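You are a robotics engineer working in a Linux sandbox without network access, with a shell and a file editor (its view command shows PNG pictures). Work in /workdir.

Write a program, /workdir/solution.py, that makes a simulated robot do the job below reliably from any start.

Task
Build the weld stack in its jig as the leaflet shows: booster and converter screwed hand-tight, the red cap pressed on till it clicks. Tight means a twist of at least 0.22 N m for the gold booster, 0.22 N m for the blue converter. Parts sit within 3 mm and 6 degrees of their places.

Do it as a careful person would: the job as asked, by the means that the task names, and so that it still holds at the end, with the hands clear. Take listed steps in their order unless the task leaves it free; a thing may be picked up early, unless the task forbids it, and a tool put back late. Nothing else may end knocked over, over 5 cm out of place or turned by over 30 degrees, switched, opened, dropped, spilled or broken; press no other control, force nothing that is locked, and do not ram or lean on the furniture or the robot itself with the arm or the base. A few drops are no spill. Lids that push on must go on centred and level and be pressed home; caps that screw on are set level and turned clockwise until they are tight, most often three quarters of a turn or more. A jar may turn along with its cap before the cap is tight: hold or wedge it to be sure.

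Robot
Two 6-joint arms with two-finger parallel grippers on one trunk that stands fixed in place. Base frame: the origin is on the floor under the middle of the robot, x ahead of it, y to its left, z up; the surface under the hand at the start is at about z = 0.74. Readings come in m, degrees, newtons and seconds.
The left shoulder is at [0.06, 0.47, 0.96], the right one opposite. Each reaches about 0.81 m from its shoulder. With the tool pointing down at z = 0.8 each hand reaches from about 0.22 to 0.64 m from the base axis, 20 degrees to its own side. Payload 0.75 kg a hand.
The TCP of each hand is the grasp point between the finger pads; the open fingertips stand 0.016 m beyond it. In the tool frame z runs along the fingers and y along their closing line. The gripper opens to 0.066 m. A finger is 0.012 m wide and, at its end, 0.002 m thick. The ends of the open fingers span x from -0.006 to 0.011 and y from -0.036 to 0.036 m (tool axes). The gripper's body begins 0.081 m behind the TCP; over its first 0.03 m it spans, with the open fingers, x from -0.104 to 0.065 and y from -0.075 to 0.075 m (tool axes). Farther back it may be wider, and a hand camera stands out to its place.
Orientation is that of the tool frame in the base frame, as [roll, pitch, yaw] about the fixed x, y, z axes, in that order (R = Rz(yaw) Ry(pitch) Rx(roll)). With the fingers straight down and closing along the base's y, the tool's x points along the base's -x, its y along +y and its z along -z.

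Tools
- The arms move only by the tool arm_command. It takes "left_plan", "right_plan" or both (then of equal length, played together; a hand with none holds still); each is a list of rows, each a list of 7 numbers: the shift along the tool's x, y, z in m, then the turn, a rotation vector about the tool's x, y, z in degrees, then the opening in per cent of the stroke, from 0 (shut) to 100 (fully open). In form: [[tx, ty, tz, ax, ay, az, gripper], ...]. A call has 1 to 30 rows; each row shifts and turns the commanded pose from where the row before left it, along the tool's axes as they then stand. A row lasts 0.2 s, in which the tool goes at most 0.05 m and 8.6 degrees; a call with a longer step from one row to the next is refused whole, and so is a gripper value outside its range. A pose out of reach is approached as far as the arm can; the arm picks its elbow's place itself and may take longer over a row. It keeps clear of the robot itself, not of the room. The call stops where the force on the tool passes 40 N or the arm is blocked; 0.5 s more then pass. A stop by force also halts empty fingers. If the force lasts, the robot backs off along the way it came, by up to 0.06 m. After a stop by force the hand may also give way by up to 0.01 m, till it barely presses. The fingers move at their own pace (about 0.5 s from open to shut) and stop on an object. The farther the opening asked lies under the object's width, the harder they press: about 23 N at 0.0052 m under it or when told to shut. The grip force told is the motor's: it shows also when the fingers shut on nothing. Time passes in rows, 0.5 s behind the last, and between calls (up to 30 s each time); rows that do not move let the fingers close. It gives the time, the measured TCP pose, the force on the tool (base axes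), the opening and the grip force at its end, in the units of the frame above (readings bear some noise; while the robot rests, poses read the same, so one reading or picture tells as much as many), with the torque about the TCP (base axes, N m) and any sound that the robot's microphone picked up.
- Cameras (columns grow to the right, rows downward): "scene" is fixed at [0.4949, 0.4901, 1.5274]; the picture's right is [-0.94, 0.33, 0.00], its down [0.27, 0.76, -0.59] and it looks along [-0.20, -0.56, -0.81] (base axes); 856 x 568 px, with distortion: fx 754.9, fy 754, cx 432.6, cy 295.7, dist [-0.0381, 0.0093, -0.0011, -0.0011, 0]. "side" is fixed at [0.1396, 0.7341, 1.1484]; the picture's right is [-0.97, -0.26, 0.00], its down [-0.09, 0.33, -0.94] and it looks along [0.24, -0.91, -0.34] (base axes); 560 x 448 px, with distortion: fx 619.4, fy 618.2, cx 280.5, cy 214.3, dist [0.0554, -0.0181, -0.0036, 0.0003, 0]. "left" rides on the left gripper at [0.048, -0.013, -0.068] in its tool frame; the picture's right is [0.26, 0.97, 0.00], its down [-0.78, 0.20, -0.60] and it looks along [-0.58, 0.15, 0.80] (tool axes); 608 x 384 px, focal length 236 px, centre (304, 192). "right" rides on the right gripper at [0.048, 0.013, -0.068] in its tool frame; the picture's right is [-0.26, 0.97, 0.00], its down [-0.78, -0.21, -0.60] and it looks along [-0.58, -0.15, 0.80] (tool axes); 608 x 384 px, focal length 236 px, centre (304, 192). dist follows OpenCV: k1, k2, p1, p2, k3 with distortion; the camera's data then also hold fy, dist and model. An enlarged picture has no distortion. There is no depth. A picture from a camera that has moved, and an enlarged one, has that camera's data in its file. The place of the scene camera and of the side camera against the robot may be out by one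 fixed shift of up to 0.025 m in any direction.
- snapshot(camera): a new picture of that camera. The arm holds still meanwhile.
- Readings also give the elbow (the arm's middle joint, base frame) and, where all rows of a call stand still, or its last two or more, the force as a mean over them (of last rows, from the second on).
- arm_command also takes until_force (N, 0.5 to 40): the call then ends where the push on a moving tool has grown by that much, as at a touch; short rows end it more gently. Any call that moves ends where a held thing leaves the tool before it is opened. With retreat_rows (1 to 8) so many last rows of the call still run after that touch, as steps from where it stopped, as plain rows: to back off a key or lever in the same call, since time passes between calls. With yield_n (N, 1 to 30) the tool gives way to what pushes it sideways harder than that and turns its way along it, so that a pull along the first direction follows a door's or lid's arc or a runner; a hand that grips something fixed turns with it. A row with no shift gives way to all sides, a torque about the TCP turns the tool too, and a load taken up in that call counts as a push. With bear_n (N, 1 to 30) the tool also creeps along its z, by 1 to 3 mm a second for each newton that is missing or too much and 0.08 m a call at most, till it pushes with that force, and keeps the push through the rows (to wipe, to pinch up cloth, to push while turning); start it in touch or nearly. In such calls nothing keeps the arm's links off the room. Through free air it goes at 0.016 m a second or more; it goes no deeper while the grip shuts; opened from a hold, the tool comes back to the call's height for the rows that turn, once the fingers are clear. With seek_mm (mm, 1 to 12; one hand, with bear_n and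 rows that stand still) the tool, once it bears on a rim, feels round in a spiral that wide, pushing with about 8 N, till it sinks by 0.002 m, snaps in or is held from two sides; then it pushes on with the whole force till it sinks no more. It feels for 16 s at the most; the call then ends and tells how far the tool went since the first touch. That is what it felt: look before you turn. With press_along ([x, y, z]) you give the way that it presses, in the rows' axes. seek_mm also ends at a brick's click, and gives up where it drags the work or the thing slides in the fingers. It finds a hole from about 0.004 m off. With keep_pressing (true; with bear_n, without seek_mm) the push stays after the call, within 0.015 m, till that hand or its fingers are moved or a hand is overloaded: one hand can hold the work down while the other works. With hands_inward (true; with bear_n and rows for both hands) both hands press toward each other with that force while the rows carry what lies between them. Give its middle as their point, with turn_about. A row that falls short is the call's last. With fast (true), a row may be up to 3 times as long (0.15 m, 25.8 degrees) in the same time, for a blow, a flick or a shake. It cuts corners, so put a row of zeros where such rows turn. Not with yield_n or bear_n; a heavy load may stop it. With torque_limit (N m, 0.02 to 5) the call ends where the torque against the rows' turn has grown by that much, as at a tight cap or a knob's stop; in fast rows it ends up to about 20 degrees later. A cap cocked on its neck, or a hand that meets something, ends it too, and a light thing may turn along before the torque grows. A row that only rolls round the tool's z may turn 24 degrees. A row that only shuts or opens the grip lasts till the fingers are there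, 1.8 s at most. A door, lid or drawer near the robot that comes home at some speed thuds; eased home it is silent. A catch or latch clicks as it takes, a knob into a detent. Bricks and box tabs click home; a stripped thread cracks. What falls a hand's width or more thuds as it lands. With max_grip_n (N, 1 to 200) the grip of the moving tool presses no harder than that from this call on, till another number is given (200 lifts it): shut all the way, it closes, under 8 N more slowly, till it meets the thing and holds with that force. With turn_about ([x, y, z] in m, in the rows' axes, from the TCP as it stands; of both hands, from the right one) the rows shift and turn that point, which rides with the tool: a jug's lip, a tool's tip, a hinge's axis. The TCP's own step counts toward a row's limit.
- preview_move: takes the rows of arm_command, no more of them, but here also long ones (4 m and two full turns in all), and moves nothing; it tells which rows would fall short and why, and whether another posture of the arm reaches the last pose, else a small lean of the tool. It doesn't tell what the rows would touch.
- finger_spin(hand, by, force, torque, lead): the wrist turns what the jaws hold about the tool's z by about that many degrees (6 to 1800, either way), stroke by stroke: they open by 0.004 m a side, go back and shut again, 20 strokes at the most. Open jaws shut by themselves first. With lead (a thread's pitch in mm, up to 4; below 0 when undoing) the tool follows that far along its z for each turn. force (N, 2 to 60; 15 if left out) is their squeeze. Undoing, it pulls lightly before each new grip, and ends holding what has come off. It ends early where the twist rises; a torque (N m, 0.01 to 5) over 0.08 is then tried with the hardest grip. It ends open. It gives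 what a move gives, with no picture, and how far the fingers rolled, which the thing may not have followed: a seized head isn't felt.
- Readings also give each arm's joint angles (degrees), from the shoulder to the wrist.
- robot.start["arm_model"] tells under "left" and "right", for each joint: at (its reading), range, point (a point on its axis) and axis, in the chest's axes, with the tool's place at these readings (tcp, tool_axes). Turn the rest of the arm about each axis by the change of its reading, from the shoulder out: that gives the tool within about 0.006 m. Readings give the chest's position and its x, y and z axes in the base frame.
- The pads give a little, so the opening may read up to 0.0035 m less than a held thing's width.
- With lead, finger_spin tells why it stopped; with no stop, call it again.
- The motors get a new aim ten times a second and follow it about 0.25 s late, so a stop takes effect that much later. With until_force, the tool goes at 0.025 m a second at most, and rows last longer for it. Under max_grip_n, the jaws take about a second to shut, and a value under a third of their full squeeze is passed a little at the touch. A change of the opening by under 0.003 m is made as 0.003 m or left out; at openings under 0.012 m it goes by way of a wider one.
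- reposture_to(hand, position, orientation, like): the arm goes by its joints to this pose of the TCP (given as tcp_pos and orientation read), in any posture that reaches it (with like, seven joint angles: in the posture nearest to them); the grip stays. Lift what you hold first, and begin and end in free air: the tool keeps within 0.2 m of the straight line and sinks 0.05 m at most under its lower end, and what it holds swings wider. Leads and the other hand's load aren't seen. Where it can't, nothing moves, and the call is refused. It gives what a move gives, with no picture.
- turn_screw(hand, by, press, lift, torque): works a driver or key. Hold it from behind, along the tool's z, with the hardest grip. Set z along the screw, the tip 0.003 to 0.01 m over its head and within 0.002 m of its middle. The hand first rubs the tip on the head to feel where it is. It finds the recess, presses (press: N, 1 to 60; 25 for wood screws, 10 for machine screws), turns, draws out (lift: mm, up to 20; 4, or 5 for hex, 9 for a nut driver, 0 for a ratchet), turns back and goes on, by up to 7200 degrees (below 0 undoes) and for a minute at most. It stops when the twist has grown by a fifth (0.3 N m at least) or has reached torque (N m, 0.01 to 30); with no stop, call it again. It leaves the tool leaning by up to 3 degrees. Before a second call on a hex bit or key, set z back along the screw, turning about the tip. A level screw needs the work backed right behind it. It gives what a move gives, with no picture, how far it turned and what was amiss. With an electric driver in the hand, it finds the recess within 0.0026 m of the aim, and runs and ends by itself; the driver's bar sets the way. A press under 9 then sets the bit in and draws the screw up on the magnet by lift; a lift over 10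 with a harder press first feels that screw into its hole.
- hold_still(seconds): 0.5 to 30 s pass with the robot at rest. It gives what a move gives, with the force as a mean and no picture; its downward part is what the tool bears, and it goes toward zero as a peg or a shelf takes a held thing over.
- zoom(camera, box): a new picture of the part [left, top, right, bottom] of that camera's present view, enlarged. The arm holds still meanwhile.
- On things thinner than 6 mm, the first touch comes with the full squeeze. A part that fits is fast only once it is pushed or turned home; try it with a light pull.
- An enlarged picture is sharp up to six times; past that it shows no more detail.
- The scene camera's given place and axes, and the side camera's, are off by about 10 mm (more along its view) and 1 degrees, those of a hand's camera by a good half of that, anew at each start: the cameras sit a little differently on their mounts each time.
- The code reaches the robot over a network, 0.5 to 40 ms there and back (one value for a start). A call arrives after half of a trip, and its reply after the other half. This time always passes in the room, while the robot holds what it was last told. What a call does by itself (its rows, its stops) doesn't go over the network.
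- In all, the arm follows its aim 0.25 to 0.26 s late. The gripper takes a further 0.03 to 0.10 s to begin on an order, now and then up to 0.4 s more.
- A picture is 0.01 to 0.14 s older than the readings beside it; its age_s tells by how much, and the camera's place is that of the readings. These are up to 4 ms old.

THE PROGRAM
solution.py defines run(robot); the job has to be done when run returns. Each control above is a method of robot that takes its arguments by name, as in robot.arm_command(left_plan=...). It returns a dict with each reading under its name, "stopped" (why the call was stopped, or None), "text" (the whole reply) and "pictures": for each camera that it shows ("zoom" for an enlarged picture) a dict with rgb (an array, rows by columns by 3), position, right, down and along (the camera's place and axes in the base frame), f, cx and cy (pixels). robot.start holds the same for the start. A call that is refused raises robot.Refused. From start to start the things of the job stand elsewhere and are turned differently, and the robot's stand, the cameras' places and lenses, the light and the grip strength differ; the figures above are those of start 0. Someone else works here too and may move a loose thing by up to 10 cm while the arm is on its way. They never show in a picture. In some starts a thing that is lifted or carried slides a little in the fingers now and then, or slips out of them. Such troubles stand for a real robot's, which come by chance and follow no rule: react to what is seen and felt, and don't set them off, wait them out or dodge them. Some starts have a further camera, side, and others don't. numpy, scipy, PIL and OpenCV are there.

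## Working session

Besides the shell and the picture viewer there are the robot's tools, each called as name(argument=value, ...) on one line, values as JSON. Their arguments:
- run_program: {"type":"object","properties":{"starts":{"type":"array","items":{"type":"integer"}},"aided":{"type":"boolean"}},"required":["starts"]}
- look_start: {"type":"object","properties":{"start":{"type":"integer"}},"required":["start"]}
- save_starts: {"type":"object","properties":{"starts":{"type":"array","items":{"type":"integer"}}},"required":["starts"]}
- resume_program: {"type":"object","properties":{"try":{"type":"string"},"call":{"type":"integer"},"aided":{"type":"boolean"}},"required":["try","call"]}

Start 0 reads:
time: 0.0
left_tcp_pos: [0.2656, 0.1167, 1.0882]
left_orientation: [179.5, -0.3, -180.0]
left_force: [0.3, 0.3, 0.1]
left_wrist_torque: [-0.02, -0.01, 0.0]
left_opening: 0.066
left_grasp_force: 0.0
left_joint angles: [59.8, 10.7, 0.0, 70.9, 0.0, 99.1, 59.7]
left_elbow: [0.117, 0.3711, 1.244]
right_tcp_pos: [0.3381, -0.1045, 1.045]
right_orientation: [-179.4, -0.5, 180.0]
right_force: [-0.2, 0.0, -0.3]
right_wrist_torque: [0.0, -0.01, 0.01]
right_opening: 0.066
right_grasp_force: 0.1
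right_joint angles: [52.7, 21.0, 0.0, 64.0, 0.0, 95.8, 52.7]
right_elbow: [0.1591, -0.34, 1.2192]
chest position: [-0.0001, 0.0001, 0.96]
chest axes: [[1.0, 0.0004, 0.0], [-0.0004, 1.0, 0.0], [0.0, 0.0, 1.0]]
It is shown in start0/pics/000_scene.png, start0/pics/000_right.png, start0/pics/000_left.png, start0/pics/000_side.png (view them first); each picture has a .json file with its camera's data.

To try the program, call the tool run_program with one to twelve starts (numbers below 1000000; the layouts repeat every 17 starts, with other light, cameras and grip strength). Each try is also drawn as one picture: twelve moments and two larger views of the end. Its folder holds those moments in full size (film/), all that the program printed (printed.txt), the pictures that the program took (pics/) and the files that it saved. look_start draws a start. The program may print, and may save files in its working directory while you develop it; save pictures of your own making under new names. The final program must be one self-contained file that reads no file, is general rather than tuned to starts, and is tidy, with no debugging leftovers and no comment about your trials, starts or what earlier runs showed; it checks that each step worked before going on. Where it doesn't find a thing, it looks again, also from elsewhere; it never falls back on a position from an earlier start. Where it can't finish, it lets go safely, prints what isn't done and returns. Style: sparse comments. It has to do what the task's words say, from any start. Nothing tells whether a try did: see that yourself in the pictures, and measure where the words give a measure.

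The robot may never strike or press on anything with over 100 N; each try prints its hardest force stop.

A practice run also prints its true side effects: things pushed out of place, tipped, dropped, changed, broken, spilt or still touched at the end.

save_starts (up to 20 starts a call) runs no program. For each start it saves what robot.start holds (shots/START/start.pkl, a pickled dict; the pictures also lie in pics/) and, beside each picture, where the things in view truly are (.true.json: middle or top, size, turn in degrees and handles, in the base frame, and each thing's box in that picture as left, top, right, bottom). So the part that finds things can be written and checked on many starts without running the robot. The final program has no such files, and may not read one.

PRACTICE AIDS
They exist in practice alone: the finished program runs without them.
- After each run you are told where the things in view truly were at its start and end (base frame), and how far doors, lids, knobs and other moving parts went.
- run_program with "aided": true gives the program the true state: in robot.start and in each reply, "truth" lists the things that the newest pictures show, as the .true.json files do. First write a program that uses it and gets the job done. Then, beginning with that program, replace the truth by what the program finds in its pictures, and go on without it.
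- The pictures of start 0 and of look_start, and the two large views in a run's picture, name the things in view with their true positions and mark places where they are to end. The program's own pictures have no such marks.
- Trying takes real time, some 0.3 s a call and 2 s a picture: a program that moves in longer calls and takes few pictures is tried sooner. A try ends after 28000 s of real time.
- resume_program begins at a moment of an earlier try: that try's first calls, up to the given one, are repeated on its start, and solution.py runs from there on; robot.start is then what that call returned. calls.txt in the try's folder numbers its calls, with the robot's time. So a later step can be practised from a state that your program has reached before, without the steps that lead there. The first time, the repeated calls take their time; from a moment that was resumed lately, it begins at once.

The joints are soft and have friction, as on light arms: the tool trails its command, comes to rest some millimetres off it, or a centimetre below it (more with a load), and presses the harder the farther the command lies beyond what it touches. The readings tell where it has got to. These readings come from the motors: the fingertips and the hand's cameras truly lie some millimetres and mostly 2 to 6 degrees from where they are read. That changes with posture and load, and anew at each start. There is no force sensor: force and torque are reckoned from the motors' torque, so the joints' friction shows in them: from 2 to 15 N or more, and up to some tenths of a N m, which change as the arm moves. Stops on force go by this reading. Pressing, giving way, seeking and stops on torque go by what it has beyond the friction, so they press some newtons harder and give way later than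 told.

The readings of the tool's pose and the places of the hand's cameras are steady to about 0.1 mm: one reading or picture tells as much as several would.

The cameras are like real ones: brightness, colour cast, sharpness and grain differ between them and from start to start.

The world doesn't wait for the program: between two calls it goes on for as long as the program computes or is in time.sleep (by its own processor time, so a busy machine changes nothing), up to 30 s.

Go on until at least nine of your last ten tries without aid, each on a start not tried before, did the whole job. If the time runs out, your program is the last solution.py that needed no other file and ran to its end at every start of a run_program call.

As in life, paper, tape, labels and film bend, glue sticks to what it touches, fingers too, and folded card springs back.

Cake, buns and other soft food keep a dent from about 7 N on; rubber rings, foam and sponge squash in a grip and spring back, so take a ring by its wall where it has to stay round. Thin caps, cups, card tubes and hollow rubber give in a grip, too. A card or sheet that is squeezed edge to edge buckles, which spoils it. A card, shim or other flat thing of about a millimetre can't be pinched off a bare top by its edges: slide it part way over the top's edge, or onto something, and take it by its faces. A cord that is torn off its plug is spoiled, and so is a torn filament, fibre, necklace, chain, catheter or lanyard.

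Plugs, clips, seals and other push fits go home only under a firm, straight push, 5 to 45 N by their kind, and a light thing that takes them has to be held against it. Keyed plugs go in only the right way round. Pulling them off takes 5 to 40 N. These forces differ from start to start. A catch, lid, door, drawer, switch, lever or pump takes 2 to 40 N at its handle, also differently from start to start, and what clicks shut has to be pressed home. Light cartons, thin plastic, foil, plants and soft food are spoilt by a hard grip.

```bash
cd /workdir; ls -laR . | head -50; cat start0/pics/*.json; nproc; free -g; python3 -V; pip list 2>/dev/null | head -50
```

```text
.:
total 16
drwxr-xr-x  4 agent agent 4096 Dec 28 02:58 .
drwxr-xr-x 22 root  root  4096 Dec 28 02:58 ..
drwxr-xr-x  2 agent agent 4096 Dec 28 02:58 pics
drwxr-xr-x  3 agent agent 4096 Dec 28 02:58 start0

./pics:
total 8
drwxr-xr-x 2 agent agent 4096 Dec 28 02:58 .
drwxr-xr-x 4 agent agent 4096 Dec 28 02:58 ..

./start0:
total 12
drwxr-xr-x 3 agent agent 4096 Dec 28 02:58 .
drwxr-xr-x 4 agent agent 4096 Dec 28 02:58 ..
drwxr-xr-x 2 agent agent 4096 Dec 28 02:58 pics

./start0/pics:
total 1624
drwxr-xr-x 2 agent agent   4096 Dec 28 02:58 .
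drwxr-xr-x 3 agent agent   4096 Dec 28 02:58 ..
-rw-r--r-- 1 agent agent    194 Jan  1  1970 000_left.json
-rw-r--r-- 1 agent agent 351953 Jan  1  1970 000_left.png
-rw-r--r-- 1 agent agent    199 Jan  1  1970 000_right.json
-rw-r--r-- 1 agent agent 283686 Jan  1  1970 000_right.png
-rw-r--r-- 1 agent agent    277 Jan  1  1970 000_scene.json
-rw-r--r-- 1 agent agent 630169 Jan  1  1970 000_scene.png
-rw-r--r-- 1 agent agent    277 Jan  1  1970 000_side.json
-rw-r--r-- 1 agent agent 366981 Jan  1  1970 000_side.png
{"position": [0.2186, 0.1036, 1.156], "right": [-0.2564, 0.9665, 0.0097], "down": [0.7786, 0.2006, 0.5946], "along": [0.5727, 0.16, -0.804], "f": 235.7, "cx": 304.0, "cy": 192.0, "age_s": 0.052}{"position": [0.2917, -0.0909, 1.1133], "right": [0.2552, 0.9668, -0.0132], "down": [0.7811, -0.1981, 0.5923], "along": [0.57, -0.1614, -0.8057], "f": 235.7, "cx": 304.0, "cy": 192.0, "age_s": 0.054}{"position": [0.4949, 0.4901, 1.5274], "right": [-0.9431, 0.3325, 0.0], "down": [0.2681, 0.7604, -0.5915], "along": [-0.1967, -0.5579, -0.8063], "f": 754.9, "cx": 432.6, "cy": 295.7, "fy": 754.0, "dist": [-0.0381, 0.0093, -0.0011, -0.0011, 0], "model": "radial", "age_s": 0.03}{"position": [0.1396, 0.7341, 1.1484], "right": [-0.966, -0.2586, 0.0], "down": [-0.0871, 0.3252, -0.9416], "along": [0.2435, -0.9096, -0.3366], "f": 619.4, "cx": 280.5, "cy": 214.3, "fy": 618.2, "dist": [0.0554, -0.0181, -0.0036, 0.0003, 0], "model": "radial", "age_s": 0.026}2
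               total        used        free      shared  buff/cache   available
Mem:               3           0           3           0           0           3
Swap:              0           0           0
Python 3.13.15
```

View /workdir/start0/pics/000_scene.png

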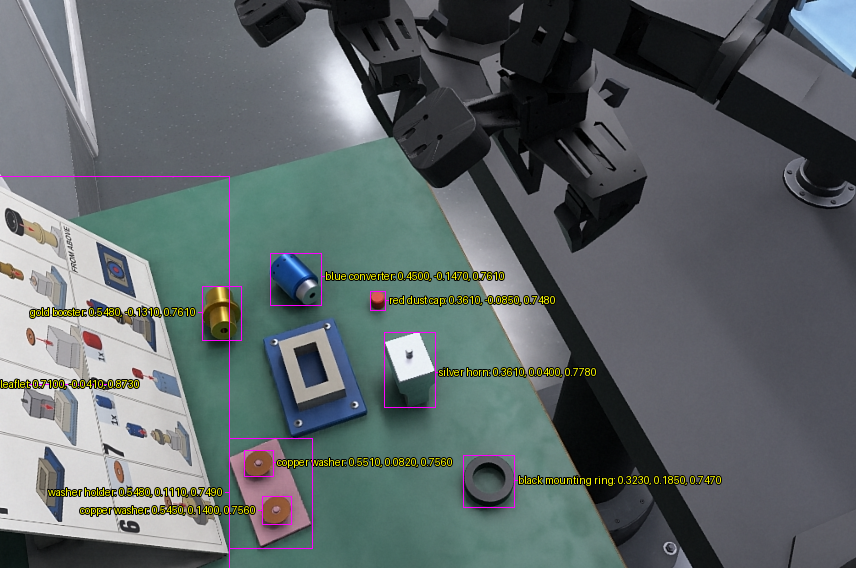

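View /workdir/start0/pics/000_right.png

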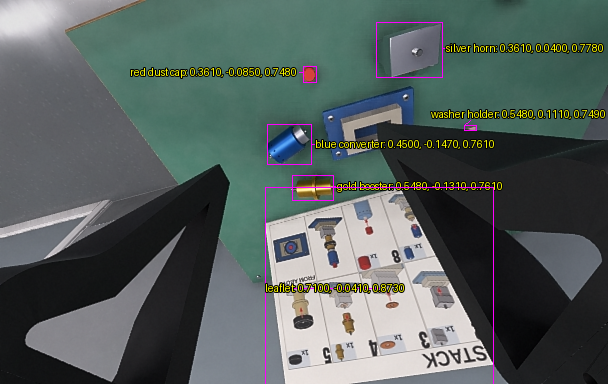

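View /workdir/start0/pics/000_left.png

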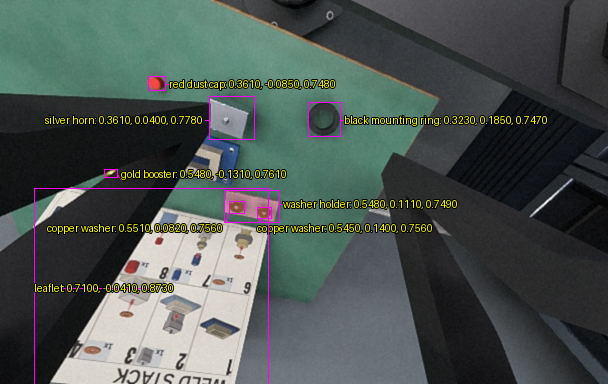

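View /workdir/start0/pics/000_side.png

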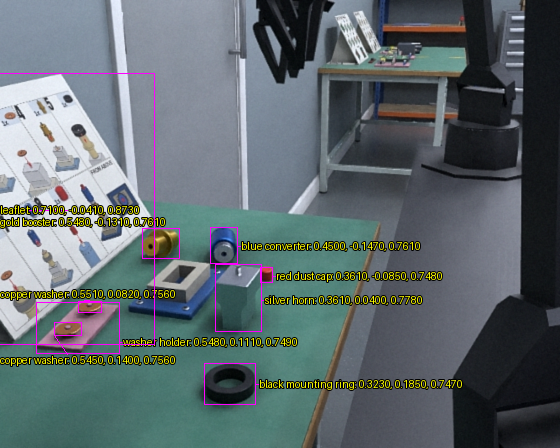

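save_starts(starts=[0,1,2,3,4,5,6,7,8,9,10,11,12,13,14,15,16])

```text
shots/0: start.pkl, pics/000_scene.true.json, pics/000_right.true.json, pics/000_left.true.json, pics/000_side.true.json
shots/1: start.pkl, pics/000_scene.true.json, pics/000_right.true.json, pics/000_left.true.json, pics/000_side.true.json
shots/2: start.pkl, pics/000_scene.true.json, pics/000_right.true.json, pics/000_left.true.json, pics/000_side.true.json
shots/3: start.pkl, pics/000_scene.true.json, pics/000_right.true.json, pics/000_left.true.json, pics/000_side.true.json
shots/4: start.pkl, pics/000_scene.true.json, pics/000_right.true.json, pics/000_left.true.json, pics/000_side.true.json
shots/5: start.pkl, pics/000_scene.true.json, pics/000_right.true.json, pics/000_left.true.json, pics/000_side.true.json
shots/6: start.pkl, pics/000_scene.true.json, pics/000_right.true.json, pics/000_left.true.json, pics/000_side.true.json
shots/7: start.pkl, pics/000_scene.true.json, pics/000_right.true.json, pics/000_left.true.json, pics/000_side.true.json
shots/8: start.pkl, pics/000_scene.true.json, pics/000_right.true.json, pics/000_left.true.json, pics/000_side.true.json
shots/9: start.pkl, pics/000_scene.true.json, pics/000_right.true.json, pics/000_left.true.json, pics/000_side.true.json
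shots/10: start.pkl, pics/000_scene.true.json, pics/000_right.true.json, pics/000_left.true.json, pics/000_side.true.json
shots/11: start.pkl, pics/000_scene.true.json, pics/000_right.true.json, pics/000_left.true.json, pics/000_side.true.json
shots/12: start.pkl, pics/000_scene.true.json, pics/000_right.true.json, pics/000_left.true.json, pics/000_side.true.json
shots/13: start.pkl, pics/000_scene.true.json, pics/000_right.true.json, pics/000_left.true.json, pics/000_side.true.json
shots/14: start.pkl, pics/000_scene.true.json, pics/000_right.true.json, pics/000_left.true.json, pics/000_side.true.json
shots/15: start.pkl, pics/000_scene.true.json, pics/000_right.true.json, pics/000_left.true.json, pics/000_side.true.json
shots/16: start.pkl, pics/000_scene.true.json, pics/000_right.true.json, pics/000_left.true.json, pics/000_side.true.json
```

```bash
cd /workdir; cat > solution.py <<'E'
import numpy as np, pickle
def run(robot):
    s=robot.start
    print(s.keys())
    print(s['text'])
    print(s['arm_model'])
    print(s.get('truth'))
    print([m for m in dir(robot) if not m.startswith('_')])
    r=robot.zoom(camera='left',box=[20,180,300,384])
    print(r['text']); print({k:v for k,v in r['pictures']['zoom'].items() if k!='rgb'})
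    r=robot.zoom(camera='right',box=[250,180,520,384])
    r=robot.zoom(camera='scene',box=[0,170,240,568])
    r=robot.zoom(camera='scene',box=[190,240,400,380])
    r=robot.zoom(camera='scene',box=[220,300,460,460])
    r=robot.zoom(camera='scene',box=[200,430,400,560])
    r=robot.zoom(camera='scene',box=[420,430,560,530])
    r=robot.zoom(camera='side',box=[120,210,300,340])
    r=robot.zoom(camera='side',box=[20,280,140,370])
    r=robot.zoom(camera='side',box=[180,340,280,420])
E
```

```text
(no output)
```

run_program(starts=[0], aided=true)

```text
start 0: the program ran to its end; ended at 0 s after 10 calls; force stops 0; side effects: none; picture: runs/002_start0/film.png
truly, at the start (base frame, m): silver horn middle [0.361, 0.04, 0.778], turned 89.0 degrees; copper washer middle [0.545, 0.14, 0.756], turned -84.0 degrees; black mounting ring middle [0.323, 0.185, 0.747], turned 24.0 degrees; copper washer middle [0.551, 0.082, 0.756], turned -84.0 degrees; gold booster middle [0.548, -0.131, 0.761], turned -93.0 degrees; blue converter middle [0.45, -0.147, 0.761], turned 111.0 degrees; red dust cap middle [0.361, -0.085, 0.748], turned 89.0 degrees; washer holder middle [0.548, 0.111, 0.749], turned -84.0 degrees; leaflet middle [0.71, -0.041, 0.873], turned -87.0 degrees
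truly, at the end (base frame, m): silver horn middle [0.361, 0.04, 0.778], turned 89.0 degrees; copper washer middle [0.545, 0.14, 0.756], turned -84.0 degrees; black mounting ring middle [0.323, 0.185, 0.747], turned 24.0 degrees; copper washer middle [0.551, 0.082, 0.756], turned -84.0 degrees; gold booster middle [0.548, -0.131, 0.761], turned -93.0 degrees; blue converter middle [0.45, -0.147, 0.761], turned 111.0 degrees; red dust cap middle [0.361, -0.085, 0.748], turned 89.0 degrees; washer holder middle [0.548, 0.111, 0.749], turned -84.0 degrees; leaflet middle [0.71, -0.041, 0.873], turned -87.0 degrees
 [False, False, False, False, False, False, False], 'tcp': [0.2656, 0.1168, 0.1283], 'tool_axes': [[-1.0, 0.001, 0.0045], [0.001, 1.0, 0.0092], [-0.0045, 0.0092, -0.9999]]}, 'right': {'at': [52.72, 21.01, 0.0, 64.02, 0.03, 95.76, 52.72], 'range': [[-175.0, 175.0], [-104.0, 70.0], [0.0, 0.0], [2.0, 178.0], [-175.0, 175.0], [-105.0, 126.0], [-175.0, 175.0]], 'point': [[0.06, -0.47, -0.0481], [0.06, -0.47, 0.0], [0.06, -0.47, 0.0], [0.1588, -0.3402, 0.2587], [0.2795, -0.1817, 0.2761], [0.3398, -0.1024, 0.2847], [0.3389, -0.1035, 0.18]], 'axis': [[0.0, 0.0, 1.0], [-0.7957, 0.6057, 0.0], [0.0, 0.0, 0.0], [-0.7957, 0.6057, 0.0], [0.6034, 0.7927, 0.0868], [-0.7957, 0.6057, 0.0005], [-0.0087, -0.0106, -0.9999]], 'slides': [False, False, False, False, False, False, False], 'tcp': [0.3382, -0.1045, 0.085], 'tool_axes': [[-1.0, 0.0009, 0.0079], [0.0008, 0.9999, -0.0106], [-0.008, -0.0106, -0.9999]]}}
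[{'name': 'silver horn', 'centre': [0.361, 0.04, 0.778], 'size': [0.056, 0.042, 0.077], 'yaw': 89.0, 'tilt': 0, 'foot_top_z': [0.74, 0.817]}, {'name': 'copper washer', 'centre': [0.545, 0.14, 0.756], 'size': [0.03, 0.03, 0.002], 'yaw': -84.0, 'tilt': 0, 'foot_top_z': [0.755, 0.757]}, {'name': 'black mounting ring', 'centre': [0.323, 0.185, 0.747], 'size': [0.054, 0.054, 0.014], 'yaw': 24.0, 'tilt': 0, 'foot_top_z': [0.74, 0.754]}, {'name': 'copper washer', 'centre': [0.551, 0.082, 0.756], 'size': [0.03, 0.03, 0.002], 'yaw': -84.0, 'tilt': 0, 'foot_top_z': [0.755, 0.757]}, {'name': 'gold booster', 'centre': [0.548, -0.131, 0.761], 'size': [0.046, 0.046, 0.077], 'yaw': -93.0, 'tilt': 101, 'foot_top_z': [0.731, 0.791]}, {'name': 'blue converter', 'centre': [0.45, -0.147, 0.761], 'size': [0.042, 0.042, 0.074], 'yaw': 111.0, 'tilt': 90, 'foot_top_z': [0.74, 0.782]}, {'name': 'red dust cap', 'centre': [0.361, -0.085, 0.748], 'size': [0.018, 0.018, 0.016], 'yaw': 89.0, 'tilt': 0, 'foot_top_z': [0.74, 0.756]}, {'name': 'washer holder', 'centre': [0.548, 0.111, 0.749], 'size': [0.11, 0.056, 0.019], 'yaw': -84.0, 'tilt': 0, 'foot_top_z': [0.74, 0.759]}, {'name': 'leaflet', 'centre': [0.71, -0.041, 0.873], 'size': [0.42, 0.193, 0.265], 'yaw': -87.0, 'tilt': 0, 'foot_top_z': [0.74, 1.005]}]
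['Refused', 'start']
1.88 times; it has an f, cx and cy of its own
{'position': array([0.2186, 0.1036, 1.156 ]), 'right': array([-0.2561,  0.9666,  0.0097]), 'down': array([0.7787, 0.2003, 0.5946]), 'along': array([ 0.5728,  0.1598, -0.804 ]), 'f': 443.7, 'cx': 572.2, 'cy': 22.6, 'age_s': 0.046}
```

```bash
cd /workdir; ls -R runs | head -60; cat runs/002_start0/printed.txt | head -c 5000; cat shots/0/pics/000_scene.true.json
```

```text
runs:
002_start0

runs/002_start0:
calls.txt
film
film.png
pics
printed.txt
solution.py

runs/002_start0/film:
00_0s.png
01_0s.png
02_0s.png
03_0s.png
04_0s.png
05_0s.png
06_0s.png
07_0s.png
08_0s.png
09_0s.png
10_0s.png
11_0s.png

runs/002_start0/pics:
000_left.json
000_left.png
000_right.json
000_right.png
000_scene.json
000_scene.png
000_side.json
000_side.png
001_zoom.json
001_zoom.png
002_zoom.json
002_zoom.png
003_zoom.json
003_zoom.png
004_zoom.json
004_zoom.png
005_zoom.json
005_zoom.png
006_zoom.json
006_zoom.png
007_zoom.json
007_zoom.png
008_zoom.json
008_zoom.png
009_zoom.json
009_zoom.png
010_zoom.json
010_zoom.png
dict_keys(['stopped', 'text', 'time', 'left_tcp_pos', 'left_orientation', 'left_force', 'left_wrist_torque', 'left_opening', 'left_grasp_force', 'left_joint angles', 'left_elbow', 'right_tcp_pos', 'right_orientation', 'right_force', 'right_wrist_torque', 'right_opening', 'right_grasp_force', 'right_joint angles', 'right_elbow', 'chest position', 'chest axes', 'truth', 'pictures', 'arm_model'])
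time: 0.0
left_tcp_pos: [0.2656, 0.1167, 1.0882]
left_orientation: [179.5, -0.3, -180.0]
left_force: [0.3, 0.3, 0.1]
left_wrist_torque: [-0.02, -0.01, 0.0]
left_opening: 0.066
left_grasp_force: 0.0
left_joint angles: [59.8, 10.7, 0.0, 70.9, 0.0, 99.1, 59.7]
left_elbow: [0.117, 0.3711, 1.244]
right_tcp_pos: [0.3381, -0.1045, 1.045]
right_orientation: [-179.4, -0.5, 180.0]
right_force: [-0.2, 0.0, -0.3]
right_wrist_torque: [0.0, -0.01, 0.01]
right_opening: 0.066
right_grasp_force: 0.1
right_joint angles: [52.7, 21.0, 0.0, 64.0, 0.0, 95.8, 52.7]
right_elbow: [0.1591, -0.34, 1.2192]
chest position: [-0.0001, 0.0001, 0.96]
chest axes: [[1.0, 0.0004, 0.0], [-0.0004, 1.0, 0.0], [0.0, 0.0, 1.0]]
{'left': {'at': [59.8, 10.67, 0.0, 70.86, 0.0, 99.08, 59.7], 'range': [[-175.0, 175.0], [-104.0, 70.0], [0.0, 0.0], [2.0, 178.0], [-175.0, 175.0], [-105.0, 126.0], [-175.0, 175.0]], 'point': [[0.06, 0.47, -0.048], [0.06, 0.47, 0.0], [0.06, 0.47, 0.0], [0.1174, 0.3714, 0.2838], [0.2169, 0.2005, 0.3133], [0.2666, 0.115, 0.328], [0.2661, 0.1159, 0.2233]], 'axis': [[0.0, 0.0, -1.0], [0.8643, 0.503, 0.0], [0.0, 0.0, 0.0], [0.8643, 0.503, 0.0], [-0.4975, 0.8549, -0.1473], [0.8643, 0.503, 0.0001], [0.0053, -0.0092, 0.9999]], 'slides': [False, False, False, False, False, False, False], 'tcp': [0.2656, 0.1168, 0.1283], 'tool_axes': [[-1.0, 0.001, 0.0045], [0.001, 1.0, 0.0092], [-0.0045, 0.0092, -0.9999]]}, 'right': {'at': [52.72, 21.01, 0.0, 64.02, 0.03, 95.76, 52.72], 'range': [[-175.0, 175.0], [-104.0, 70.0], [0.0, 0.0], [2.0, 178.0], [-175.0, 175.0], [-105.0, 126.0], [-175.0, 175.0]], 'point': [[0.06, -0.47, -0.0481], [0.06, -0.47, 0.0], [0.06, -0.47, 0.0], [0.1588, -0.3402, 0.2587], [0.2795, -0.1817, 0.2761], [0.3398, -0.1024, 0.2847], [0.3389, -0.1035, 0.18]], 'axis': [[0.0, 0.0, 1.0], [-0.7957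, 0.6057, 0.0], [0.0, 0.0, 0.0], [-0.7957, 0.6057, 0.0], [0.6034, 0.7927, 0.0868], [-0.7957, 0.6057, 0.0005], [-0.0087, -0.0106, -0.9999]], 'slides': [False, False, False, False, False, False, False], 'tcp': [0.3382, -0.1045, 0.085], 'tool_axes': [[-1.0, 0.0009, 0.0079], [0.0008, 0.9999, -0.0106], [-0.008, -0.0106, -0.9999]]}}
[{'name': 'silver horn', 'centre': [0.361, 0.04, 0.778], 'size': [0.056, 0.042, 0.077], 'yaw': 89.0, 'tilt': 0, 'foot_top_z': [0.74, 0.817]}, {'name': 'copper washer', 'centre': [0.545, 0.14, 0.756], 'size': [0.03, 0.03, 0.002], 'yaw': -84.0, 'tilt': 0, 'foot_top_z': [0.755, 0.757]}, {'name': 'black mounting ring', 'centre': [0.323, 0.185, 0.747], 'size': [0.054, 0.054, 0.014], 'yaw': 24.0, 'tilt': 0, 'foot_top_z': [0.74, 0.754]}, {'name': 'copper washer', 'centre': [0.551, 0.082, 0.756], 'size': [0.03, 0.03, 0.002], 'yaw': -84.0, 'tilt': 0, 'foot_top_z': [0.755, 0.757]}, {'name': 'gold booster', 'centre': [0.548, -0.131, 0.761], 'size': [0.046, 0.046, 0.077], 'yaw': -93.0, 'tilt': 101, 'foot_top_z': [0.731, 0.791]}, {'name': 'blue converter', 'centre': [0.45, -0.147, 0.761], 'size': [0.042, 0.042, 0.074], 'yaw': 111.0, 'tilt': 90, 'foot_top_z': [0.74, 0.782]}, {'name': 'red dust cap', 'centre': [0.361, -0.085, 0.748], 'size': [0.018, 0.018, 0.016], 'yaw': 89.0, 'tilt': 0, 'foot_top_z': [0.74, 0.756]}, {'name': 'washer holder', 'centre': [0.548, 0.111, 0.749], 'size': [0.11, 0.056, 0.019], 'yaw': -84.0, 'tilt': 0, 'foot_top_z': [0.74, 0.759]}, {'name': 'leaflet', 'centre': [0.71, -0.041, 0.873], 'size': [0.42, 0.193, 0.265], 'yaw': -87.0, 'tilt': 0, 'foot_top_z': [0.74, 1.005]}]
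['Refused', 'start']
1.88 times; it has an f, cx and cy of its own
{'position': array([0.2186, 0.1036, 1.156 ]), 'right': array([-0.2561,  0.9666,  0.0097]), 'down': array([0.7787, 0.2003, 0.5946]), 'along': array([ 0.5728,  0.1598, -0.804 ]), 'f': 443.7, 'cx': 572.2, 'cy': 22.6, 'age_s': 0.046}
{"time_s": 0.0, "things": [{"name": "silver horn", "centre": [0.361, 0.04, 0.778], "size": [0.056, 0.042, 0.077], "yaw": 89.0, "tilt": 0, "foot_top_z": [0.74, 0.817], "box": [384, 332, 435, 407]}, {"name": "copper washer", "centre": [0.545, 0.14, 0.756], "size": [0.03, 0.03, 0.002], "yaw": -84.0, "tilt": 0, "foot_top_z": [0.755, 0.757], "box": [262, 496, 291, 524]}, {"name": "black mounting ring", "centre": [0.323, 0.185, 0.747], "size": [0.054, 0.054, 0.014], "yaw": 24.0, "tilt": 0, "foot_top_z": [0.74, 0.754], "box": [463, 455, 514, 507]}, {"name": "copper washer", "centre": [0.551, 0.082, 0.756], "size": [0.03, 0.03, 0.002], "yaw": -84.0, "tilt": 0, "foot_top_z": [0.755, 0.757], "box": [244, 450, 273, 476]}, {"name": "gold booster", "centre": [0.548, -0.131, 0.761], "size": [0.046, 0.046, 0.077], "yaw": -93.0, "tilt": 101, "foot_top_z": [0.731, 0.791], "box": [202, 286, 241, 340]}, {"name": "blue converter", "centre": [0.45, -0.147, 0.761], "size": [0.042, 0.042, 0.074], "yaw": 111.0, "tilt": 90, "foot_top_z": [0.74, 0.782], "box": [270, 253, 321, 305]}, {"name": "red dust cap", "centre": [0.361, -0.085, 0.748], "size": [0.018, 0.018, 0.016], "yaw": 89.0, "tilt": 0, "foot_top_z": [0.74, 0.756], "box": [370, 291, 385, 310]}, {"name": "washer holder", "centre": [0.548, 0.111, 0.749], "size": [0.11, 0.056, 0.019], "yaw": -84.0, "tilt": 0, "foot_top_z": [0.74, 0.759], "box": [229, 438, 312, 548]}, {"name": "leaflet", "centre": [0.71, -0.041, 0.873], "size": [0.42, 0.193, 0.265], "yaw":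 -87.0, "tilt": 0, "foot_top_z": [0.74, 1.005], "box": [-17, 176, 229, 595]}]}
```

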